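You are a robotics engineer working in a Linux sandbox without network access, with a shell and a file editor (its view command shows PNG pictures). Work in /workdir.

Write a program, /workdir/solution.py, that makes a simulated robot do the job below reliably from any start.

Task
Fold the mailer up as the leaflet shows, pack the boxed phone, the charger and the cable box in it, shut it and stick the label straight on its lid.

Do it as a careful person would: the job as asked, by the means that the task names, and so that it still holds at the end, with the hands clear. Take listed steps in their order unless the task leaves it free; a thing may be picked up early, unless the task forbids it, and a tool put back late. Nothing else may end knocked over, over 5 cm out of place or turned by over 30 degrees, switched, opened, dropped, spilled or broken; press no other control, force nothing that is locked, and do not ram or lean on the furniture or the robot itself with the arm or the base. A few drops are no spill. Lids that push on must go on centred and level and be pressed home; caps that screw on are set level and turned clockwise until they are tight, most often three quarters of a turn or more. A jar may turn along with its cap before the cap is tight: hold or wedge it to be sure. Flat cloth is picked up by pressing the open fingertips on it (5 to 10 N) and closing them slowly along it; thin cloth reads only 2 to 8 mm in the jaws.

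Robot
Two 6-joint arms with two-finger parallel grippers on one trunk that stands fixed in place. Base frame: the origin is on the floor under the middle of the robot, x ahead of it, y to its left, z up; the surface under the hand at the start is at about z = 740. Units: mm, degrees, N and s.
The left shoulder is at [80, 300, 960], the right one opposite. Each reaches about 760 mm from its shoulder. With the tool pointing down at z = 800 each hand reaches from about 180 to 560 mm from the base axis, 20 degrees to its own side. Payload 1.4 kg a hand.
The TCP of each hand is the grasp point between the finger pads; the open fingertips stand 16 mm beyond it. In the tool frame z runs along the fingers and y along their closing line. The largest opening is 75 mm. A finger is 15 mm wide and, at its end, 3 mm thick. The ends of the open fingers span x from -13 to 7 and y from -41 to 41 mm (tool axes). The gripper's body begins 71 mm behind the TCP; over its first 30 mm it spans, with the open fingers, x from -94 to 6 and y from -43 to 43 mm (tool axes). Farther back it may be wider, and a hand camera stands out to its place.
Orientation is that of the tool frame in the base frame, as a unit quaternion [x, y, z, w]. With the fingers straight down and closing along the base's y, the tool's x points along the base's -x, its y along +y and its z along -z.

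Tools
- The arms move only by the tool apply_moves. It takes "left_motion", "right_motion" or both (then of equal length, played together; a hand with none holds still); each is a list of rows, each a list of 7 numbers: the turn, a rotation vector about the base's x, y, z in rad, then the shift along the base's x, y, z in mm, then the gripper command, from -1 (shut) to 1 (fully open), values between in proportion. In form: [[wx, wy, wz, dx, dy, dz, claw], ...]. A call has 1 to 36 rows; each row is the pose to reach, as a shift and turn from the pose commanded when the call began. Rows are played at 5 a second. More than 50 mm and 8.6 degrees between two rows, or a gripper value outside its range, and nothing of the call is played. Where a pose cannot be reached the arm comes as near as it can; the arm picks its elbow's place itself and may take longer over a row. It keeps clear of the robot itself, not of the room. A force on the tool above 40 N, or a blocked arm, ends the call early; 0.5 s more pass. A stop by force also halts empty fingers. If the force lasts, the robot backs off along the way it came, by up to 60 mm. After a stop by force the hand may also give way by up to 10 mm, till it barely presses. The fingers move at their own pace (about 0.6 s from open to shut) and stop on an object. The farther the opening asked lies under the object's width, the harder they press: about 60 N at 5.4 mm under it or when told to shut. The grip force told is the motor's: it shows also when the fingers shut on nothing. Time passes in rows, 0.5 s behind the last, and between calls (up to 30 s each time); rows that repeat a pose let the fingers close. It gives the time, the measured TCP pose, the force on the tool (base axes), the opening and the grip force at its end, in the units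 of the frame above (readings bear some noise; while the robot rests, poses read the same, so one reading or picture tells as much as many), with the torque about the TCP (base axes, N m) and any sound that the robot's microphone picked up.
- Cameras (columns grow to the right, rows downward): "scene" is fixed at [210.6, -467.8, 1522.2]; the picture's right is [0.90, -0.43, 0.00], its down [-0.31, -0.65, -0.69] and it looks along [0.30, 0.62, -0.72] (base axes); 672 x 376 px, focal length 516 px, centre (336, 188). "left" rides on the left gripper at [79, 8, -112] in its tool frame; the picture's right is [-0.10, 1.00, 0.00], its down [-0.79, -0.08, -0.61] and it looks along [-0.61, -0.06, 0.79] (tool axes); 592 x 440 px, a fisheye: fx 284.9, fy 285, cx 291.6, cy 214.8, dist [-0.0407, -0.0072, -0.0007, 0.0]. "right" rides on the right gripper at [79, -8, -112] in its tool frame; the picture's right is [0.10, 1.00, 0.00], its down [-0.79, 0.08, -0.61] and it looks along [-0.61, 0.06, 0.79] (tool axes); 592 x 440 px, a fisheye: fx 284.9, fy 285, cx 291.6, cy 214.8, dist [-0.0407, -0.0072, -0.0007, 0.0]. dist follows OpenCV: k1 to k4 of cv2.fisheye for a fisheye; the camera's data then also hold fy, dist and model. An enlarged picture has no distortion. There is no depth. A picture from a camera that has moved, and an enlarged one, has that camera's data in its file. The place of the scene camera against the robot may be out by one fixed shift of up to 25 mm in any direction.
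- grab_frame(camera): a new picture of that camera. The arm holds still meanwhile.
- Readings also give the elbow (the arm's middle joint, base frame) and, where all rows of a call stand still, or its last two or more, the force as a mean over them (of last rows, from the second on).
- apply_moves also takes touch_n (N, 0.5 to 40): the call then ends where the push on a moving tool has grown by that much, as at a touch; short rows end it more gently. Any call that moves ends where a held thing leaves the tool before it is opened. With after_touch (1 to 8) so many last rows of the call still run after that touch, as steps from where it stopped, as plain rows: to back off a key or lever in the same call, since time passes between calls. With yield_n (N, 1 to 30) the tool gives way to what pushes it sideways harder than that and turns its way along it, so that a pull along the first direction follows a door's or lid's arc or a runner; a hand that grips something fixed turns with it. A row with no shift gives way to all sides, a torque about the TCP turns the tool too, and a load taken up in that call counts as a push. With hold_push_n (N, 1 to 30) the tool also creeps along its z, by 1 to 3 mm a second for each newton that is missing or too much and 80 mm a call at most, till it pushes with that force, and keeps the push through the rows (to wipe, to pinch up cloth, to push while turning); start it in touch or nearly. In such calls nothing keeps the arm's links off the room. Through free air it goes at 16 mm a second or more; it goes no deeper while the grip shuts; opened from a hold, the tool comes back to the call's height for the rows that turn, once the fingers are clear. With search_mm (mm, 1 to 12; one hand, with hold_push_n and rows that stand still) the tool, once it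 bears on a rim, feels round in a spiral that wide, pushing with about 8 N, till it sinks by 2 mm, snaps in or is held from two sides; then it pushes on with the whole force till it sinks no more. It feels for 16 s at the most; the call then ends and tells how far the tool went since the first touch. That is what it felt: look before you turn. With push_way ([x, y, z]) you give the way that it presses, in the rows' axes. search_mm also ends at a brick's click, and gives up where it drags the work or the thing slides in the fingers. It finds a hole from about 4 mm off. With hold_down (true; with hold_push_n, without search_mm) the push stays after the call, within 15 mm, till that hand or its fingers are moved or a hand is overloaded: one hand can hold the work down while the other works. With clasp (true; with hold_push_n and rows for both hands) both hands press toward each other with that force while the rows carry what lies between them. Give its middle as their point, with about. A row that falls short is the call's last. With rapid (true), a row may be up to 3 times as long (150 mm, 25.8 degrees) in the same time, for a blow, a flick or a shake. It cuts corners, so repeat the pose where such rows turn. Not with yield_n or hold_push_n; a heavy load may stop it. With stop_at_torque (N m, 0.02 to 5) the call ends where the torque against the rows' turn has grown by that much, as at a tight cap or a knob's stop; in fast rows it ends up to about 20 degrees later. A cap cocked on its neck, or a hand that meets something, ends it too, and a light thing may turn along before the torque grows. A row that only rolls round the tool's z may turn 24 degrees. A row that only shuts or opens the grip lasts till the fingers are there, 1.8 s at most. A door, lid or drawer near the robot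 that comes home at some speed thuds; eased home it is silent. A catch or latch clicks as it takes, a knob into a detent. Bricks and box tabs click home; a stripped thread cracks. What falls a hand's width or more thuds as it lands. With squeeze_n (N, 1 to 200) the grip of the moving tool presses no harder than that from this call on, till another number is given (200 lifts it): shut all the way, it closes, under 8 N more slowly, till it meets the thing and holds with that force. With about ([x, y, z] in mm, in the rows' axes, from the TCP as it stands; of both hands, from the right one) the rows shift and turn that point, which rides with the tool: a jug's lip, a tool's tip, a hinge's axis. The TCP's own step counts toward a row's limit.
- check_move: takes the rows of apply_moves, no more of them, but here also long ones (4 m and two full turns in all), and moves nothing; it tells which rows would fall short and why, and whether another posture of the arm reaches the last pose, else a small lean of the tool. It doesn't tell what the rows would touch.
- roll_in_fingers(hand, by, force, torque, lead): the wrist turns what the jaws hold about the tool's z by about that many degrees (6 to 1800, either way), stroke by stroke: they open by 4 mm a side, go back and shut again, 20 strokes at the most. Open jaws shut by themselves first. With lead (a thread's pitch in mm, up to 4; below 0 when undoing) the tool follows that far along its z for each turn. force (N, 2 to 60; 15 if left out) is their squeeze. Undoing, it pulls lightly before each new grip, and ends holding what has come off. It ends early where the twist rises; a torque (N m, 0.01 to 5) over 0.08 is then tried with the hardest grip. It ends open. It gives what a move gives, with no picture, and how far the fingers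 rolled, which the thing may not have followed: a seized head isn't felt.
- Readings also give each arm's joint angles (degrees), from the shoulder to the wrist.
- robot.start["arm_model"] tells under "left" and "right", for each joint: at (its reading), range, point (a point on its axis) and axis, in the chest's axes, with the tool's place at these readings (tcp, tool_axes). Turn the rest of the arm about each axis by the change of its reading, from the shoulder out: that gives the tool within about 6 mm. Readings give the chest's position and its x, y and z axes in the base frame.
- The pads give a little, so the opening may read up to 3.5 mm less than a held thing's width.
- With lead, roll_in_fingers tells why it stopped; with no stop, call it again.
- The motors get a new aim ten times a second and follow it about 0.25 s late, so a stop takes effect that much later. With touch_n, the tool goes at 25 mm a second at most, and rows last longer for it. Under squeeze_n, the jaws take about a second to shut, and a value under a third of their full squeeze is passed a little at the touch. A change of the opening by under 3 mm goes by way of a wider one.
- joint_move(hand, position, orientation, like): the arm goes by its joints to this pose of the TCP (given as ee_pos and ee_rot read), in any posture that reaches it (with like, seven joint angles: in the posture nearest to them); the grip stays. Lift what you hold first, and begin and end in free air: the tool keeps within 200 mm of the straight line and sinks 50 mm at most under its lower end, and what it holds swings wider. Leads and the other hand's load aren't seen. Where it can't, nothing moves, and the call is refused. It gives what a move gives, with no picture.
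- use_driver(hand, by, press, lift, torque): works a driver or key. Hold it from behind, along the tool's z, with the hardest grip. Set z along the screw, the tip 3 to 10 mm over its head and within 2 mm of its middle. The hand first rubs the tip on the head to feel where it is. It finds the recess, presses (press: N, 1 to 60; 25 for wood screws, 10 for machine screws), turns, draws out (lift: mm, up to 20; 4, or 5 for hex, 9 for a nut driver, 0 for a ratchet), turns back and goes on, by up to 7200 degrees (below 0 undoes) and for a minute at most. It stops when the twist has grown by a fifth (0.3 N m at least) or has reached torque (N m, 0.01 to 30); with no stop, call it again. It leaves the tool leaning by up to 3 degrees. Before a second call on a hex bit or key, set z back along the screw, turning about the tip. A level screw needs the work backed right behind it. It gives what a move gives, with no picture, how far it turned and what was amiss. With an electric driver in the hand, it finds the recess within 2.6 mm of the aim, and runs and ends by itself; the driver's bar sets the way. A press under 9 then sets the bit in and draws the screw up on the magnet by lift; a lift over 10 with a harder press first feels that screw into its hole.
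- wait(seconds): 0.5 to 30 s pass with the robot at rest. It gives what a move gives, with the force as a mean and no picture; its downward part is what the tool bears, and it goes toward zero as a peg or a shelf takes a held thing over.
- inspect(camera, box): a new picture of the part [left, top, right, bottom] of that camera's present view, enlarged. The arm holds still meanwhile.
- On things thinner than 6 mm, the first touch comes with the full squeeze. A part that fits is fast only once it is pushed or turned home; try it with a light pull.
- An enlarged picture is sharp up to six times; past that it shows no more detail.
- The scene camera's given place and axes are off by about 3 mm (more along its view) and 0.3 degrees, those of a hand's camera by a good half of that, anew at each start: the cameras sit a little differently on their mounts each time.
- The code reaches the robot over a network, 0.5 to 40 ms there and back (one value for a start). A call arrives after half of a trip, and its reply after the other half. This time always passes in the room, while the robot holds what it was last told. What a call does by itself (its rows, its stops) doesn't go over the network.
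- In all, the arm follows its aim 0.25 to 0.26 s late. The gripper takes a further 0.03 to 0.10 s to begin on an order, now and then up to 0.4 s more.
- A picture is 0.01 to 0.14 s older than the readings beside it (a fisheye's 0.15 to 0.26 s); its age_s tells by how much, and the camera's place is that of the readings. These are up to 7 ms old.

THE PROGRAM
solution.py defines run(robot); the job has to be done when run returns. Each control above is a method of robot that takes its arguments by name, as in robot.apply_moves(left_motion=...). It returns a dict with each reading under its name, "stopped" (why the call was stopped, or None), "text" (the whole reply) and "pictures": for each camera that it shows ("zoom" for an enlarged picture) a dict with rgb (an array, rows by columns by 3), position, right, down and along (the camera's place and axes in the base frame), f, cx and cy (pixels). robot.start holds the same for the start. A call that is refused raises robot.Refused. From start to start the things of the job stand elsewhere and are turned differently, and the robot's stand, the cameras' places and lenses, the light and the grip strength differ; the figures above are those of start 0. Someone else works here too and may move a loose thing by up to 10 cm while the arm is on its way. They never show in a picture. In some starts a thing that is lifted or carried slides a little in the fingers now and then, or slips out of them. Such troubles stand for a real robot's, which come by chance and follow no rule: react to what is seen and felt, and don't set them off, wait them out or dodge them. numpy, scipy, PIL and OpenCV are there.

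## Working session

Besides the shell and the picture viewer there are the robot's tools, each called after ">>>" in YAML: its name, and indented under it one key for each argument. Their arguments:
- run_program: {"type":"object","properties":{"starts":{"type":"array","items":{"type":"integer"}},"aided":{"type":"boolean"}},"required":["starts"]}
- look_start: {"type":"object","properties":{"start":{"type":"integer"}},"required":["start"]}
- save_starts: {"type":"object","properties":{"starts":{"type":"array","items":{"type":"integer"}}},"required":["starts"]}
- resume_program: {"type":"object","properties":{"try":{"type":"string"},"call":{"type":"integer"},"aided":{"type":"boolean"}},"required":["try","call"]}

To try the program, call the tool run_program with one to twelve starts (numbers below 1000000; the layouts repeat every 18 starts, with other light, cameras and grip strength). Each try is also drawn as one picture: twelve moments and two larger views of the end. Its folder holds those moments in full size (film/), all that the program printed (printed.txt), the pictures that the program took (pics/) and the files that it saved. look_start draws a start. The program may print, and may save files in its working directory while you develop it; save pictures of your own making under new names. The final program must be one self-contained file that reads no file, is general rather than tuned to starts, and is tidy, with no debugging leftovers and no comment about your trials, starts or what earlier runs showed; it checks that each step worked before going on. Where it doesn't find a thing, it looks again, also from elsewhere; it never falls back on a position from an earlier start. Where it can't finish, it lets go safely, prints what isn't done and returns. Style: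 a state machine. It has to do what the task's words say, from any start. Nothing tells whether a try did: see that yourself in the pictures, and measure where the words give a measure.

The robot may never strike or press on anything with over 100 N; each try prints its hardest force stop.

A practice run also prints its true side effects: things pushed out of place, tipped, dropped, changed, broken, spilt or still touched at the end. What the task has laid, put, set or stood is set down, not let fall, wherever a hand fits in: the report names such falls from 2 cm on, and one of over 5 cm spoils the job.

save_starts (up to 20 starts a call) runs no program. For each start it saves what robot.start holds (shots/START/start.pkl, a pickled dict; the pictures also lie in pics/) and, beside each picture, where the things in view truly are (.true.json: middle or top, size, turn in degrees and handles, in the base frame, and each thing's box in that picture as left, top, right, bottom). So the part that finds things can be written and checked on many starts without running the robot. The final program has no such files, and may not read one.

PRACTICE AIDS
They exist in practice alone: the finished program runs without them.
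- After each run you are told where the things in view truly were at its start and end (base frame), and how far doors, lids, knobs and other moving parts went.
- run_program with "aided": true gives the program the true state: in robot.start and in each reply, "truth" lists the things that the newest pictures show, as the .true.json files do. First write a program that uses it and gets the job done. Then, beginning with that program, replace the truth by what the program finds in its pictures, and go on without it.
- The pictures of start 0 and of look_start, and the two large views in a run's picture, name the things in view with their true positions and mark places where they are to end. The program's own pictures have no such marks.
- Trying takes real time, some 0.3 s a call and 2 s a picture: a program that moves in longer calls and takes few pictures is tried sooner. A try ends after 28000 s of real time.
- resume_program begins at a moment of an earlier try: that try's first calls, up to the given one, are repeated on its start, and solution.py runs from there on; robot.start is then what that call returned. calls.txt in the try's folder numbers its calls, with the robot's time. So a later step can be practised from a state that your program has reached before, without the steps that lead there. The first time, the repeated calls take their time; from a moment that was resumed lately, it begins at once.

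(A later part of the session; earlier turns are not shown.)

```bash
cd /workdir; ls; wc -l src/*.py; cat src/g_fold.py
```

```text
__pycache__
build.sh
cal_fit.pkl
ck
core.py
dbg.py
dev.py
dry.py
dry2.py
fake.py
keepfit.py
kin.py
mont.py
old
pics
runs
s_front.py
s_lift.py
s_ride.py
shots
solution.py
src
start0
t1.py
t2.py
t3.py
t4.py
t5.py
t6.py
t7.py
t8.py
t9.py
tl.py
v
vis.py
  291 src/a_geom.py
   95 src/b_arm.py
  164 src/c_room.py
  279 src/d_world.py
  280 src/e_rig.py
  238 src/g_fold.py
    7 src/z_job.py
 1354 total

# ---------------------------------------------------------------- handgrips

def leaning(first, a, second, b):
    """Direction from fingertips to wrist, a and b degrees off the upright toward two level directions."""
    return unit(UP + first * np.tan(np.radians(a)) + second * np.tan(np.radians(b)))


def on_toe(p, R, y=0.0):
    """Tool pose that puts the lower corner of a finger's end at p; y is that finger's place on the closing line."""
    return tip_at(p + UP * 1.7 * abs(R[2, 1]) * (y == 0), R, vec(1 - 5.5 * np.clip(R[2, 0] / 0.15, -1, 1), y, 16))


def shifted(stop, by, grip=None):
    """The stop without its press, moved by a vector, or by so many millimetres back along the fingers."""
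    shift = by if np.ndim(by) else -by * stop.T[:3, 2]
    return Stop(pose(stop.T[:3, 3] + shift, stop.T[:3, :3]), stop.grip if grip is None else grip, shape=stop.shape, touch=stop.touch)


def crease_rest(fold):
    """The angle that a crease springs back to once it has been held at a fold for some seconds."""
    return max(0.66 * (fold - 11), 0)


def crease_fold(rest):
    return rest / 0.66 + 11


def crease_moment(name, rest, angle):
    """What it takes, in N mm, to bend a crease from its rest: it is soft up to its former fold, and yields from there."""
    poly, panel = PANELS[name]["poly"], PANELS[name]
    at_crease = poly[np.abs((poly - panel["hinge"][:2]) @ panel["out"][:2]) < 0.5]
    return 1.9 * np.ptp(at_crease @ panel["axis"][:2]) * np.clip((angle - rest) / max(crease_fold(rest) - rest, 17), 0, 1)


def hinge_line(frames, name):
    """A point on a crease, and the direction about which it folds."""
    return apply(frames[name], PANELS[name]["hinge"]), frames[name][:3, :3] @ PANELS[name]["axis"]


class Way:
    """A rated way for one hand. build() gives its stops for the mailer's newest known place."""

    def __init__(self, hand, build, stops, posture, cost):
        self.hand, self.build, self.stops, self.posture, self.cost = hand, build, stops, posture, cost
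        self.told = None


class Hands:
    """Plans ways for the hands, and lets one of them hold the mailer down while the other works."""

    HOLD_FORCE = 18.0

    def __init__(self, rig):
        self.rig, self.world = rig, rig.world
        self.holding = None

    def best_way(self, build, bounds, hands=HANDS, beside=None, count=60):
        """The best way, of either hand and either roll, that build(flip, *x) -> (cost, stops) gives within bounds."""
        found, clouds = [], {}
        for hand, flip in itertools.product(hands, (1, -1)):
            def cost(x, hand=hand, flip=flip):
                own, stops = build(flip, *x)
                rated, posture = self.rig.rate(hand, stops, clouds)
                way = Way(hand, lambda: build(flip, *x)[1], stops, posture, own + rated)
                return way.cost + (self.crowding(way, beside) if beside else 0), way
            found.append(search(cost, bounds, self.rig.rng, count, min([cost for cost, _ in found], default=np.inf)))
        return min(found, key=lambda item: item[0])[1]

    def crowding(self, one, other):
        """Cost of two ways taken together, of which one holds the mailer down."""
        if max(one.cost, other.cost) >= PROHIBITIVE:
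            return 2 * PROHIBITIVE
        work, hold = sorted((one, other), key=lambda way: way.stops[-1].touch == ("base",))
        for way, stops in ((work, work.stops), (hold, hold.stops[-1:])):
            way.told = way.told or self.rig.commanded(way.hand, stops)
        held = Posture(self.rig.arms[hold.hand], hold.posture.q[-1], 0)
        cost = shortfall(work.posture.from_arm(held), 4, 20) + shortfall(work.told.from_arm(hold.told), 12, 35)
        M = inverse(self.world.mailer)
        at, force = apply(M, [apply(stop.T, TIP) for stop in work.stops]), np.array([M[:3, :3] @ stop.press for stop in work.stops])
        foot, down = apply(M, apply(hold.stops[-1].T, TIP)), self.HOLD_FORCE - force[:, 2]
        moment = cross(at - foot, force)
        pressure = foot[:2] + moment[:, [1, 0]] * (1, -1) / down[:, None]
        return cost + shortfall((96, 57) - np.abs(pressure), -8, 15) + shortfall(32 - np.abs(moment[:, 2]) / down, -8, 20)

    def hold_way(self, work):
        """The best way to press shut fingers on the base while the other hand takes a way of work."""
        shapes = list({tuple(stop.shape.items()): stop.shape for stop in work.stops}.values())

        def build(flip, u, v, a, b, roll):
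            M = self.world.mailer
            T = on_toe(apply(M, (u, v, HALF_CARD)), axes(-leaning(M[:3, 0], a, M[:3, 1], b), flip * polar(roll)))
            down = [Stop(T, press=-self.HOLD_FORCE * UP, shape=shape, touch=("base",)) for shape in shapes]
            return (a * a + b * b) / 2500, [shifted(down[0], 16 * UP)] + down
        return self.best_way(build, [(-80, 80), (-45, 45), (-48, 48), (-40, 40), (-90, 90)], [OTHER[work.hand]], work, 120)

    def two_handed(self, build, bounds):
        """The best pair of a way of work and a way to hold the mailer down meanwhile."""
        pairs = []
        for work in sorted((self.best_way(build, bounds, [hand]) for hand in HANDS), key=lambda way: way.cost):
            for _ in range(3):
                if work.cost >= min([PROHIBITIVE] + [pair[0] - 2 for pair in pairs]):
                    break
                hold = self.hold_way(work)
                pairs.append((work.cost + hold.cost + self.crowding(work, hold), work, hold))
                work = self.best_way(build, bounds, [work.hand], hold)
                pairs.append((work.cost + hold.cost + self.crowding(work, hold), work, hold))
                if min(pair[0] for pair in pairs) < 6:
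                    break
        return min(pairs, key=lambda pair: pair[0], default=(PROHIBITIVE, None, None))

    def land(self, hand, stop, settle=False):
        """Set the fingertips down gently at a stop, then take up its press."""
        self.rig.go(hand, [shifted(stop, 5.5 * UP)], 50)
        if settle:
            self.rig.settle(hand, 1.2, 3)
        self.rig.follow({hand: self.rig.densify(hand, [shifted(stop, -3 * UP)], 10)}, 0)
        self.rig.go(hand, [stop], 10)

    def hold(self, way):
        above, down = way.build()[:2]
        self.release()
        self.rig.travel(way.hand, [above, down])
        self.land(way.hand, down)
        self.holding = way.hand
        self.rig.busy.add(way.hand)

    def release(self):
        if self.holding:
            down = self.rig.here(self.holding)
            self.rig.go(self.holding, [shifted(down, 0), shifted(down, 16 * UP)], 60)
        self.rig.busy.discard(self.holding)
        self.holding = None

    def braced(self, hand, stops, speed):
        """Take the working hand through its stops; the holding hand pushes back against its sideways press."""
        rows = {hand: self.rig.densify(hand, stops, speed)}
        if self.holding:
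            down = self.rig.here(self.holding)
            rows[self.holding] = [Stop(down.T, 0, (*(-0.75 * row.press[:2]), -self.HOLD_FORCE)) for row in rows[hand]]
        self.rig.follow(rows)

    def pause(self, seconds):
        self.rig.take(self.rig.robot.wait(seconds=seconds))


class Folder(Hands):
    """The handgrips that fold the mailer's panels."""

    def prise_way(self, name, places, length, slack, tilt):
        """A way to raise a panel that lies on the table with one open gripper: one fingertip stands behind the crease,
        the other squeezes against a cut edge, length from it, and the hand tilts. places are ranges along the crease."""
        world, panel = self.world, PANELS[name]

        def build(flip, side, f, lean):
            frames, rest = world.frames(), max(world.angles[name], 0)
            F, (low, high) = frames[panel["parent"]], places[min(int(side), len(places) - 1)]
            out, axis = F[:3, :3] @ panel["out"], F[:3, :3] @ panel["axis"]
            reach = length * polar(rest)[0] + HALF_CARD * polar(rest)[1]
            behind = min(9.0, 74.5 - slack - reach)
            span = behind + reach
            foot = apply(F, panel["hinge"] + np.abs(panel["axis"]) * (low + (high - low) * f) - behind * panel["out"]) + HALF_CARD * UP
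            touch = tuple(NAMES[k] for k in panel["carries"]) + (panel["parent"], "base", "outerL", "outerR")

            def stop(angle, width, grip, down, moment):
                R = turn(axis * (angle - 2.5)) @ axes(-leaning(axis, lean, out, 0), flip * out)
                T = on_toe(foot, R, -flip * (width / 2 + 1))
                torque = cross(foot - apply(T, TIP), -down * UP) + axis * moment
                return Stop(T, grip, -down * UP, {name: rest + angle * span / reach}, touch, torque)
            landing = stop(0, span + slack, span + slack, 24, -250)
            tilted = [stop(a, span, span, 24, 1.2 * crease_moment(name, rest, rest + 1.15 * a)) for a in np.linspace(0, tilt, 5)]
            return (lean / 14) ** 2, [shifted(landing, 22 * UP), landing] + tilted
        return self.best_way(build, [(0, len(places)), (0, 1), (-25, 25)], count=30)

    def prise(self, way, seconds):
        rig, hand = self.rig, way.hand
        above, landing, *tilted = way.build()
        tilted = [Stop(stop.T, 0, stop.press, torque=stop.torque) for stop in tilted]
        self.land(hand, landing, settle=True)
        rig.follow({hand: [Stop(tilted[0].T, 0, landing.press, torque=landing.torque)]}, 6, squeeze_n=14)
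        rig.go(hand, tilted, 22)
        self.pause(seconds)
        rig.go(hand, tilted[-2:1:-1], 40)
        rig.follow({hand: [shifted(tilted[2], 0, landing.grip)]}, 3, squeeze_n=200)
        rig.go(hand, [shifted(tilted[2], 25, landing.grip)], 70)

    def push_plan(self, name, on, edge, last, overlap, flex=None):
        """What folds the crease name to the angle last with shut fingers, which reach behind an edge of the panel on.
        flex gives the angles by which the creases between the two give way meanwhile."""
        world = self.world

        def build(flip, f, a, b, roll):
            M, rest = world.mailer, world.angles[name]
            R = axes(-leaning(M[:3, 0], a, M[:3, 1], b), flip * polar(roll))
            angles = np.linspace(rest, last, int((last - rest) / 20) + 2)
            moments = np.array([crease_moment(name, rest, angle) for angle in angles])
            shapes = [{name: angle, **{k: world.angles[k] + give * moment / moments[-1] for k, give in (flex or {}).items()}}
                      for angle, moment in zip(angles, moments)]
            F = np.array([world.frames(**shape)[on] for shape in shapes])
            ends = vec(*edge[0], 0), vec(*edge[1], 0)
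            inward = cross(UP, unit(ends[1] - ends[0]))
            inward *= np.sign((PANELS[on]["poly"].mean(0) - edge[0]) @ inward[:2])
            at, inward, normal, z = F[:, :3, :3] @ (ends[0] + (ends[1] - ends[0]) * f) + F[:, :3, 3], F[:, :3, :3] @ inward, F[:, :3, 2], R[:, 2]
            facing, deep = normal @ z, inward @ z
            along = units(z - np.maximum(facing, 0)[:, None] * (normal - inward))
            room = (at[:, 2] - world.table - 6) / np.maximum(-along[:, 2], 0.01)
            p = at + along * np.minimum(overlap, room)[:, None]
            contact = units(normal * np.where(facing < 0, deep, 1)[:, None] - inward * np.minimum(facing, 0)[:, None])
            p, shift = self.bearing(F, on, p, R, -contact)
            way = units(contact + normal * 0.8)
            centre, axis = hinge_line(world.frames(), name)
            force = way * (moments / np.maximum(cross(p - centre, way) @ axis, 20))[:, None]
            stops = [Stop(tip_at(tip, R), 0, press, shape, (on,)) for tip, press, shape in zip(p, force, shapes)]
            ready = shifted(stops[0], -10 * unit(contact[0] * (1, 1, 0.3)))
            cost = ((shift / 10) ** 2).mean() + shortfall((along * inward).sum(1), 0.3, 0.7) + shortfall((contact * normal).sum(1), 0.2, 0.6)
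            return cost + shortfall(p[:, 2] - world.table, 2, 4), [shifted(ready, 35), ready] + stops
        return build, [(0, 1), (-55, 55), (-55, 55), (-90, 90)]

    @staticmethod
    def bearing(F, name, p, R, away):
        """Fingertip places, moved from p along away, at which the gripper just touches a panel; how far they moved."""
        P = (CARD_POINTS[name] @ F[:, :3, :3].transpose(0, 2, 1) + (F[:, :3, 3] - p)[:, None]) @ R + TIP
        step, shift = (away @ R)[:, None], np.full(len(p), 50.0)
        for _ in range(5):
            shift = np.maximum(shift - gripper_distance(P - step * shift[:, None, None], 0).min(1) + HALF_CARD, 3)
        return p + away * shift[:, None], shift

    def push(self, way, name, seconds):
        rig, hand = self.rig, way.hand
        above, ready, *stops = way.build()
        rig.go(hand, [ready], 60)
        self.braced(hand, stops, 55)
        rig.settle(hand, 2.0, 3)
        self.pause(seconds)
        rest = crease_rest(stops[-1].shape[name])
        back = [stop for stop in stops[-2::-1] if stop.shape[name] > rest - 32]
        self.braced(hand, [shifted(stop, 0) for stop in back] + [shifted(back[-1], 45)], 90)
        self.world.expect(name, rest, 8)
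```

```bash
cd /workdir; cat src/e_rig.py; cat dbg.py; cat solution.py; cat src/z_job.py
```

```text
# ---------------------------------------------------------------- moving and looking

class Trouble(Exception):
    """A step did not go as planned."""


class Stop:
    """A pose on a hand's way, with the opening of its fingers and the force and torque (N mm) at their tip.
    shape gives the hinge angles that will have changed by then, touch the panels and things that it may touch."""

    def __init__(self, T, grip=0.0, press=(0, 0, 0), shape=None, touch=(), torque=(0, 0, 0)):
        self.T, self.grip, self.shape, self.touch = T, grip, shape or {}, touch
        self.press, self.torque = vec(*press), vec(*torque)

    @property
    def load(self):
        """What the press and the torque do, in N m, over a radian of turn and a degree's worth of shift."""
        return np.concatenate([self.torque, np.degrees(self.press)]) / 1000


def tip_at(p, R, tip=TIP):
    """Tool pose with orientation R that puts the tool point tip at p."""
    return pose(p - R @ tip, R)


class Rig:
    """Moves the hands to true poses, making up for the joints' offsets and friction, and takes the pictures."""

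    def __init__(self, robot):
        self.robot = robot
        self.arms = {hand: Arm(robot.start, hand) for hand in HANDS}
        self.world = World(self.arms)
        self.goal = {hand: None for hand in HANDS}
        self.heard = ""
        self.busy = set()                                   # hands that hold or press something
        self.boxes = {"crossbar": CROSSBAR}                 # what stands about: its pose and half size
        self.rng = np.random.default_rng(0)

    def here(self, hand):
        return self.goal[hand] or Stop(self.world.tool(hand), self.arms[hand].grip)

    def posture(self, hand, stops=None):
        stops = stops or [Stop(self.world.tool(hand), self.arms[hand].opening)]
        return Posture(self.arms[hand], self.arms[hand].solve(np.array([s.T for s in stops])), [s.grip for s in stops])

    def commanded(self, hand, stops):
        """The postures that the robot is told to take for these stops. It keeps these clear of itself, not the true ones."""
        return Posture(self.arms[hand], np.array([self.aim(hand, stop)[1] for stop in stops]), [stop.grip for stop in stops])

    def aim(self, hand, stop):
        """True joint angles at a stop, and their command: less the offsets, plus what the weight and the press take."""
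        arm = self.arms[hand]
        q = arm.solve(stop.T)
        torque = stop.load @ arm.jacobian(q, apply(stop.T, TIP)) if stop.load.any() else 0
        return q, q - self.world.offset(hand) + SAG + np.degrees(torque / STIFFNESS)

    def rate(self, hand, stops, clouds):
        """Cost of a way for a hand, by its margins to the joints' limits and to all but the other arm; its posture.
        clouds keeps the mailer's shapes from one call to the next."""
        posture = self.posture(hand, stops)
        cost = shortfall(self.arms[hand].margin(posture.q - self.world.offset(hand)), 3, 15)
        cost += PROHIBITIVE * (np.abs(np.diff(posture.q, axis=0)) > 100).any()
        if cost >= PROHIBITIVE:
            return cost + 3 * PROHIBITIVE, posture
        cost += shortfall(posture.from_table(self.world.table), 4, 10)
        for name, box in self.boxes.items():
            clear = [name not in stop.touch for stop in stops]
            if any(clear):
                cost += shortfall(posture.from_box(*box)[clear], 6, 25)
        if cost >= PROHIBITIVE:
            return cost + PROHIBITIVE, posture
        gaps = []
        for k, stop in enumerate(stops):
            key = tuple(sorted(stop.shape.items())), tuple(stop.touch)
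            if key not in clouds:
                clouds[key] = card_cloud(self.world.frames(**stop.shape), stop.touch)
            gaps.append(posture.from_cloud(clouds[key], slice(k, k + 1)))
        return cost + shortfall(gaps, -3, 10), posture

    def make_room(self, hand, stops):
        """Take the other hand aside if it is in the way of these stops, unless it is at work."""
        other = OTHER[hand]
        if other not in self.busy and self.posture(hand, stops).from_arm(self.posture(other)).min() < 25:
            self.park(other)

    def park(self, hand):
        self.fly(hand, Stop(pose((320, 290 * SIDE[hand], 930), DOWN), self.arms[hand].grip))

    def travel(self, hand, stops):
        """Take a hand to the first of its stops, with room for all of them."""
        self.make_room(hand, stops)
        self.fly(hand, stops[0])

    def fly(self, hand, stop, speed=260.0):
        """Take a hand through free air to a stop, round whatever is in the way."""
        arm, other = self.arms[hand], self.posture(OTHER[hand])
        told = Posture(self.arms[OTHER[hand]], self.arms[OTHER[hand]].command, other.opening[0])
        cloud, offset = card_cloud(self.world.frames()), self.world.offset(hand)
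        start, goal, opening = arm.solve(self.here(hand).T), arm.solve(stop.T), max(stop.grip, arm.grip)
        if np.abs(goal - start).max() < 0.2 and stop.grip == arm.grip:
            return

        def room(q):
            posture = Posture(arm, q, opening)
            gaps = [posture.from_box(*box) for box in self.boxes.values()]
            gaps += [posture.from_arm(other), Posture(arm, q - offset, opening).from_arm(told) - 20]
            return np.array([*gaps, posture.from_table(self.world.table, True), posture.from_cloud(cloud)]), posture
        at_ends, ends = room(np.array([start, goal]))

        def between(a, b, step):
            P = Posture(arm, np.array([a, (a + b) / 2, b]), opening).points
            length = np.linalg.norm(np.diff(P, axis=0), axis=-1).sum(0).max()
            return np.linspace(a, b, int(max(length / step, np.abs(b - a).max() / 7)) + 2)[1:]

        def free(a, b):
            q = between(a, b, 14)
            for part in (q[1::4], np.delete(q, np.s_[1::4], 0)):
                if len(part):
                    gaps, posture = room(part)
                    away = np.linalg.norm(posture.T[:, None, :3, 3] - ends.T[:, :3, 3], axis=-1)
                    if (gaps < np.minimum((at_ends[:, None] - 2 + 0.15 * away).min(-1), 22)).any():
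                        return False
            return True
        low, high = np.maximum(arm.low, (-90, -60, 30, -90, 20, -120)) + offset + 4, np.minimum(arm.high, 160) + offset - 4
        path = find_path(start, goal, free, low, high, self.rng)
        if path is None:
            raise Trouble(f"there is no free way for the {hand} hand")
        q = np.concatenate([between(a, b, speed / 5) for a, b in zip([start] + path, path)])
        self.follow({hand: [Stop(T, stop.grip) for T in arm.forward(q)]})
        if arm.checks < 4:
            arm.checks += 1
            arm.command = arm.command + (arm.q + SAG + FRICTION * arm.way - arm.command) / arm.checks

    def densify(self, hand, stops, speed):
        """The stops joined by straight lines of the fingertip, in steps of one row."""
        rows, last = [], self.here(hand)
        for stop in stops:
            A, B = last.T @ pose(TIP), stop.T @ pose(TIP)
            distance, angle = gap(A, B)
            needs = distance * 5 / speed, angle / 7, abs(stop.grip - last.grip) / 20, np.linalg.norm(stop.press - last.press) / 2.6
            count = max(1, int(np.ceil(max(needs) - 0.05)))
            for f in np.arange(1, count + 1) / count:
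                rows.append(Stop(blend(A, B, f) @ pose(-TIP), last.grip + (stop.grip - last.grip) * f,
                                 last.press + (stop.press - last.press) * f, torque=last.torque + (stop.torque - last.torque) * f))
            last = stop
        return rows

    def commands(self, hand, rows):
        """Joint commands for the rows: ahead of the wanted angles by the friction, and by what the press takes."""
        arm, offset = self.arms[hand], self.world.offset(hand)
        way, q, out = arm.way.copy(), self.world.true_joints(hand, arm.q, arm.way), []
        if self.goal[hand] is not None and self.goal[hand].load.any():
            q = arm.solve(self.goal[hand].T)
        turned_at = q.copy()
        for row in rows:
            q, command = self.aim(hand, row)
            if arm.margin(q - offset) < -2:
                raise Trouble(f"the {hand} arm cannot reach {row.T[:3, 3].round()}")
            moving = np.abs(q - turned_at) > 0.12
            way = np.where(moving, np.sign(q - turned_at), way)
            turned_at = np.where(moving, q, turned_at)
            out.append((np.clip(command + (FRICTION + LASH) * way, arm.low + 0.3, arm.high - 0.3), row.grip, way))
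        return out

    def move(self, speed=150.0, hold=1, **stops):
        """Take each hand named through its stops, at speed mm a second."""
        self.follow({hand: self.densify(hand, way, speed) for hand, way in stops.items()}, hold)

    def go(self, hand, stops, speed=100.0, hold=1, **options):
        self.follow({hand: self.densify(hand, stops, speed)}, hold, **options)

    def follow(self, rows, hold=1, **options):
        plans = {hand: self.commands(hand, rows[hand]) for hand in rows}
        for hand in rows:
            self.goal[hand] = rows[hand][-1]
        self.play(plans, hold, **options)

    def felt(self, hand):
        """The force with which the fingertip presses, from how far the joints trail their command."""
        arm = self.arms[hand]
        give = np.degrees(np.degrees(arm.jacobian(arm.q, apply(arm.reading, TIP))[3:].T) / 1000 / STIFFNESS[:, None])
        doubt = vec(0.15, 0.35, 0.35, 0.25, 0.2, 0.2)
        return np.linalg.lstsq(give / doubt[:, None], (arm.command - arm.q - SAG - FRICTION * arm.way) / doubt, rcond=None)[0]

    def settle(self, hand, tolerance=1.2, tries=4):
        """Creep, joint by joint, until the fingertip is where the last move aimed it. Returns how far off it stays."""
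        arm, goal = self.arms[hand], self.goal[hand].T
        for attempt in range(tries + 1):
            now = self.world.tool(hand)
            error = np.concatenate([turn_of(goal[:3, :3] @ now[:3, :3].T), apply(goal, TIP) - apply(now, TIP)])
            if np.linalg.norm(error[3:]) < tolerance or attempt == tries:
                return np.linalg.norm(error[3:])
            weights = vec(0.5, 0.5, 0.5, 1, 1, 1)
            J = arm.jacobian(arm.q, apply(now, TIP)) * weights[:, None]
            best = None
            for flips in itertools.product((1, -1), repeat=6):
                way = np.where(arm.way == 0, 1, arm.way) * flips
                step, miss = nnls(np.vstack([J * way, 0.3 * np.eye(6)]), np.concatenate([error * weights, np.zeros(6)]))
                cost = miss + 0.5 * FRICTION @ (np.array(flips) < 0)
                if best is None or cost < best[0]:
                    best = cost, step * way
            step = np.where(np.abs(best[1]) > 0.02, best[1], 0)
            way = np.where(step == 0, arm.way, np.sign(step))
            command = np.where(way == arm.way, arm.command, arm.q + SAG + FRICTION * way) + step
            self.play({hand: [(command, arm.grip, way)]}, 1)

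    def play(self, plans, hold=1, **options):
        """Send joint commands (angles, opening, way of each joint) as rows of poses, split where a row is too long."""
        length = max(map(len, plans.values())) + hold
        plans = {hand: plan + plan[-1:] * (length - len(plan)) for hand, plan in plans.items()}
        last = {hand: self.arms[hand].command for hand in plans}
        rows = []
        for k in range(length):
            count = 1
            for hand, plan in plans.items():
                distance, angle = gap(self.arms[hand].forward(last[hand]), self.arms[hand].forward(plan[k][0]))
                count = max(count, int(max(distance / 47, angle / 8.1)) + 1)
            for f in np.arange(1, count + 1) / count:
                rows.append({hand: (last[hand] + (plan[k][0] - last[hand]) * f, *plan[k][1:]) for hand, plan in plans.items()})
            last = {hand: plan[k][0] for hand, plan in plans.items()}
        for first in range(0, len(rows), 36):
            self.send(rows[first:first + 36], options)

    def send(self, rows, options):
        motions = {}
        for hand in rows[0]:
            arm = self.arms[hand]
            start = arm.forward(arm.command)
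            motions[hand + "_motion"] = []
            for row in rows:
                T = arm.forward(row[hand][0])
                step = [*np.radians(turn_of(T[:3, :3] @ start[:3, :3].T)), *(T[:3, 3] - start[:3, 3])]
                motions[hand + "_motion"].append([float(x) for x in (*step, np.clip(row[hand][1] / 37.5 - 1, -1, 1))])
        reply = self.robot.apply_moves(**motions, **options)
        self.take(reply)
        short = "out of reach" in reply["text"]
        for hand, (command, grip, way) in rows[-1].items():
            arm = self.arms[hand]
            arm.command, arm.grip, arm.way = command, grip, way
            if reply["stopped"] or short:
                arm.command, arm.checks, self.goal[hand] = arm.q + (not reply["stopped"]) * (SAG + FRICTION * way), 0, None
        if reply["stopped"] or short:
            raise Trouble(f"the move was stopped: {reply['stopped'] or 'out of reach'}")

    def take(self, reply):
        for hand, arm in self.arms.items():
            before = arm.q
            arm.read(reply)
            if np.abs(arm.q - before).max() > 0.25:
                self.world.drift(hand, np.linalg.norm(arm.q - before))
        self.heard += " ".join(line for line in reply["text"].splitlines() if "sound" in line or "heard" in line)

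    def view(self, camera, pic=None):
        """A picture of a camera, with the places of both grippers and arms as that camera's own data have them."""
        pic = pic or self.robot.grab_frame(camera=camera)["pictures"][camera]
        world = self.world
        if camera == "scene":
            D = inverse(twist(world.x[World.SCENE], pic["position"]))
        else:
            D = self.arms[camera].reading @ inverse(world.tool(camera))
        hands = [(D @ world.tool(hand), self.arms[hand].opening) for hand in HANDS]
        balls = [(apply(D, centre), radius) for hand in HANDS if hand != camera
                 for centre, radius in zip(self.posture(hand).balls[0], BALL_SIZE)]
        if camera == "scene":
            return View(camera, pic, hands, balls)
        arm = self.arms[camera]
        view = View(camera, pic, hands, balls, arm.q.copy(), arm.way.copy())
        if arm.opening < 0.4 and camera not in self.busy and len(world.tip_marks[camera]) < 9:
            world.tip_marks[camera] += [mark for mark in [view.tip_mark(arm.reading)] if mark is not None]
        return view

    def close_up(self, centre, radius):
        """An enlarged picture of the scene camera round a point."""
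        pic = self.robot.start["pictures"]["scene"]
        height, width = pic["rgb"].shape[:2]
        half = min(pic["f"] * radius / np.linalg.norm(centre - pic["position"]), height / 2) * vec(width / height, 1)
        middle = np.clip(project(centre, pic)[0], half, vec(width, height) - half)
        reply = self.robot.inspect(camera="scene", box=[int(x) for x in (*(middle - half), *(middle + half))])
        return self.view("scene", reply["pictures"]["zoom"])
from core import *
import core, pickle, json, os, glob, time
np.set_printoptions(precision=1,suppress=True,linewidth=170)
TN={'front wall':'front','back wall':'back','lid':'lid','tuck flap':'flap'}
for n,e in (('right','R'),('left','L')):
    TN.update({f'{n} front ear':'front ear'+e,f'{n} back ear':'back ear'+e,f'{n} lid wing':'wing'+e,f'{n} outer wall':'outer'+e,f'{n} wall top':'top'+e,f'{n} inner wall':'inner'+e})
def draw(pic,frames,scale=1):
    im=cv2.resize(pic['rgb'][...,::-1],None,fx=scale,fy=scale,interpolation=cv2.INTER_CUBIC)
    _,Q,X,kind=visible_edges(frames,pic['position'])
    for p,k in zip(project(Q,pic),kind):
        if np.abs(p).max()<2000: cv2.circle(im,(int((p[0]+.5)*scale*4-2),int((p[1]+.5)*scale*4-2)),3,[(0,0,255),(0,255,0),(255,0,0)][k],-1,cv2.LINE_AA,2)
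    return im
class Spy:
    """wraps robot: keeps the newest truth, counts calls"""
    def __init__(s,robot,n=0,start=None):
        s.r=robot; s.start=start or robot.start; s.Refused=robot.Refused; s.truth={}; s.fresh={}; s.n=n; s.note(robot.start); s.last=robot.start
    def note(s,r):
        t=r.get('truth')
        if t is None: return
        if isinstance(t,dict): t=t['things']
        s.fresh={x['name']:x for x in t}; s.truth.update(s.fresh)
    def __getattr__(s,k):
        f=getattr(s.r,k)
        def g(**kw):
            r=f(**kw); s.n+=1; s.note(r)
            if 'clock' in r: s.last=r
            if r.get('stopped'): print('STOPPED',s.n,r['stopped'])
            ex=[l for l in r['text'].splitlines() if not l.startswith(('left_','right_','left joints','right joints','chest','clock','taken','stops so far','stopped in')) and 'times; it has' not in l]
            if ex and k in('apply_moves','wait'): print('TEXT',s.n,ex)
            return r
        return g
    def angles(s,fresh=True): return {TN[n[7:]]:round(t['now']) for n,t in (s.fresh if fresh else s.truth).items() if n[7:] in TN}
    def mailer(s):
        m=s.truth['mailer']; return [int(x) for x in (*m['centre'],m['yaw'],m['tilt'])]
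def tip(rig,h): return apply(inverse(rig.world.mailer),apply(rig.world.tool(h),TIP))
def lean(az,tilt,roll=0): return yaw_turn(az)@turn([0,-tilt,0])@yaw_turn(roll)@DOWN
def short(A): return ' '.join(f"{k.replace('front ear','fe').replace('back ear','be')}={v:.0f}" for k,v in A.items() if abs(v)>1.5)
SKIP=('shapes','robot','rig','world','arms','eyes','folder','holding_way')
def parts(job): return {'job':job,'rig':job.rig,'world':job.rig.world,**job.rig.arms,**{k:v for k,v in vars(job).items() if k in('eyes','folder','packer')}}
def checkpoint(job,tag=''):
    r=job.rig.robot; os.makedirs('/workdir/ck',exist_ok=True)
    rep=job.rig.robot.wait(seconds=0.5); job.rig.take(rep)
    def ok(v):
        try: pickle.dumps(v); return True
        except Exception: return False
    st={n:{k:v for k,v in vars(o).items() if k not in SKIP and ok(v)} for n,o in parts(job).items()}
    key=np.array([rep['clock'],*rep['left_ee_pos'],*rep['right_ee_pos']])
    start={k:v for k,v in r.start.items() if k!='pictures'}; start['pictures']={c:{**p,'rgb':p['rgb'] if c=='scene' else None} for c,p in r.start['pictures'].items()}
    pickle.dump((st,r.n,r.truth,start),open('/workdir/ck/'+'_'.join(f'{x:.2f}' for x in key)+'.pkl','wb')); print(f'== CK {tag} call {r.n} t={rep["clock"]:.0f} cpu={time.process_time():.0f}')
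def restore(robot,path=None):
    s=robot.start
    if path is None:
        if s['clock']<0.01: return Job(Spy(robot)),False
        key=np.array([s['clock'],*s['left_ee_pos'],*s['right_ee_pos']])
        fs=glob.glob('/workdir/ck/*.pkl'); d=[np.abs(np.array([float(x) for x in os.path.basename(f)[:-4].split('_')])-key).sum() for f in fs]
        path=fs[int(np.argmin(d))]
        if min(d)>2: print('restore mismatch',min(d))
    st,n,truth,start=pickle.load(open(path,'rb'))
    spy=Spy(robot,n,start); spy.truth={**truth,**spy.truth}; job=Job(spy)
    for name,o in parts(job).items(): vars(o).update(st.get(name,{}))
    return job,True
def truth_boxes(rig,T=None):
    T=T or rig.robot.truth
    for n,k in (('boxed phone','phone'),('charger','charger'),('cable box','cable')):
        t=T[n]; rig.boxes[k]=pose(t['centre'],yaw_turn(t['yaw'])),vec(*t['size'])/2
    t=T['label']; L=pose([*t['centre'][:2],740+40],yaw_turn(t['yaw']))
    rig.boxes['feeder']=L@pose((0,29,0)),vec(60,71,40)
    far=card_cloud(panel_frames(rig.world.mailer,{}))[:,0].max()
    rig.boxes['leaflet']=pose(vec(far+25,0,740),turn([0,-50,0]))@pose((200,0,-10)),vec(200,300,10)
def calibrate(job):
    rig=job.rig; robot=rig.robot; w=rig.world
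    m=robot.truth['mailer']; w.x[30:33]=[m['yaw'],*m['centre'][:2]]
    vs=[rig.view(c,robot.start['pictures'][c]) for c in ('left','right','scene')]
    for v in vs: w.aim(v,8 if v.camera!='scene' else 2)
    v=vs[2]; w.x[27:30]=cross(np.radians(v.rest[:3]),w.mailer[:3,3]-v.raw['position']); v.rest[:]=0
    f,s=w.fit(vs,(12,8,5,3,2,2))
    c=apply(w.mailer,(0,30,0))*[1,1,0]+[10,0,0]
    for tilt,roll,p in ((25,50,(0,120,860)),(20,-40,(-40,110,850)),(30,0,(20,90,840))):
        rig.move(200,**{h:[Stop(pose(c+vec(*p)*[1,SIDE[h],1],lean(-35*SIDE[h],tilt,roll*SIDE[h])),0)] for h in HANDS})
        vs=[rig.view(c) for c in HANDS]
        for v in vs: w.aim(v,3)
        f,s=w.fit(vs)
    print('cal',f.sum(),s.sum(),w.x[30:34],robot.mailer())
    truth_boxes(rig)
NV=[0]
def report(job,tag,views=None,sync=False):
    """take pictures, print truth against the estimate; sync: adopt the truth"""
    rig=job.rig; r=rig.robot; w=rig.world; A={}; vs=[]
    for c in views or ('scene',):
        vs.append(rig.close_up(apply(w.mailer,(0,30,50)),150) if c=='scene' else rig.view(c)); A.update(r.angles())
    print(f'{tag} #{r.n} true: {short(A)} {r.mailer()} L{tip(rig,"left")} R{tip(rig,"right")}')
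    for v in vs: v.maps=v.colour=None
    NV[0]+=1; pickle.dump((w.x.copy(),w.P.copy(),vs,r.angles(False),A,r.mailer(),r.start['arm_model']),open(f'look_{r.n:03d}.pkl','wb'))
    if sync:
        for k,v in A.items(): w.expect(k,v,1)
        m=r.mailer()
        if abs(m[0]-w.x[31])>5 or abs(m[1]-w.x[32])>5 or abs(wrap(m[3]-w.x[30]))>2: print('  mailer moved',w.x[30:33])
    return A
Stop.torque=np.zeros(3)
import sys; sys.path.insert(0,'/workdir')
from dbg import *
def run(robot):
    job,resumed=restore(robot); rig=job.rig; w=rig.world; f=job.folder; robot=rig.robot
    h='left'; A=rig.arms[h]
    def ang(): return robot.fresh.get('mailer front wall',{}).get('now',0)
    def st(t): print(t,'ang',ang(),tip(rig,h),'felt',rig.felt(h)@w.mailer[:3,:3],'F',A.force,'open',A.opening,robot.last.get('left_gripper_force'),robot.mailer())
    def S(a,z,grip,D=0,Mo=0,half=35):
        M=w.mailer; R=turn(-M[:3,0]*(a-2.5))@axes(-leaning(M[:3,0],-10,M[:3,1],0),M[:3,1])
        T=tip_at(apply(M,(-40,-48,1.5+z+0.9)),R,vec(1,half,16)); arm=apply(M,(-40,-48,1.5))-apply(T,TIP)
        return Stop(T,grip,-D*UP,torque=cross(arm,-D*UP)-M[:3,0]*Mo)
    w.loosen(2,8); w.fit([rig.view(h)]); print(w.x[30:34]); rig.travel(h,[S(0,20,74,half=37),S(40,0,70)]); w.loosen(1,3); w.fit([rig.view(h)]); print(w.x[30:34],short(w.angles))
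    rig.go(h,[S(0,5,74,half=37)],60); rig.settle(h,1.5,3)
    rig.go(h,[S(0,-3,74,half=37)],10); st('landed')
    rig.go(h,[S(0,0,74,25,-250,half=37)],10); st('pressed')
    g=S(0,0,0,25,-250,34)
    rig.follow({h:[g]},6,squeeze_n=14); st('squeezed')
    Mo=0
    for a in (8,16,24,32,38):
        Mo=min(420,a*26)
        rig.go(h,[S(a,0,0,25,Mo,34)],30,squeeze_n=14); st(a)
        if ang()<a-15: break
    else:
        rig.take(robot.wait(seconds=8)); st('waited')
    rig.go(h,[S(15,0,0,22,0,34)],30); st('back')
    rig.follow({h:[S(15,0,75,5,0,37)]},3,squeeze_n=200); rig.go(h,[S(15,30,75,0,0,37)],60)
    report(job,'b',sync=True); checkpoint(job,'wall')


class Job:
    def __init__(self, robot):
        self.rig = Rig(robot)
        self.world = self.rig.world
        self.folder = Folder(self.rig)
```

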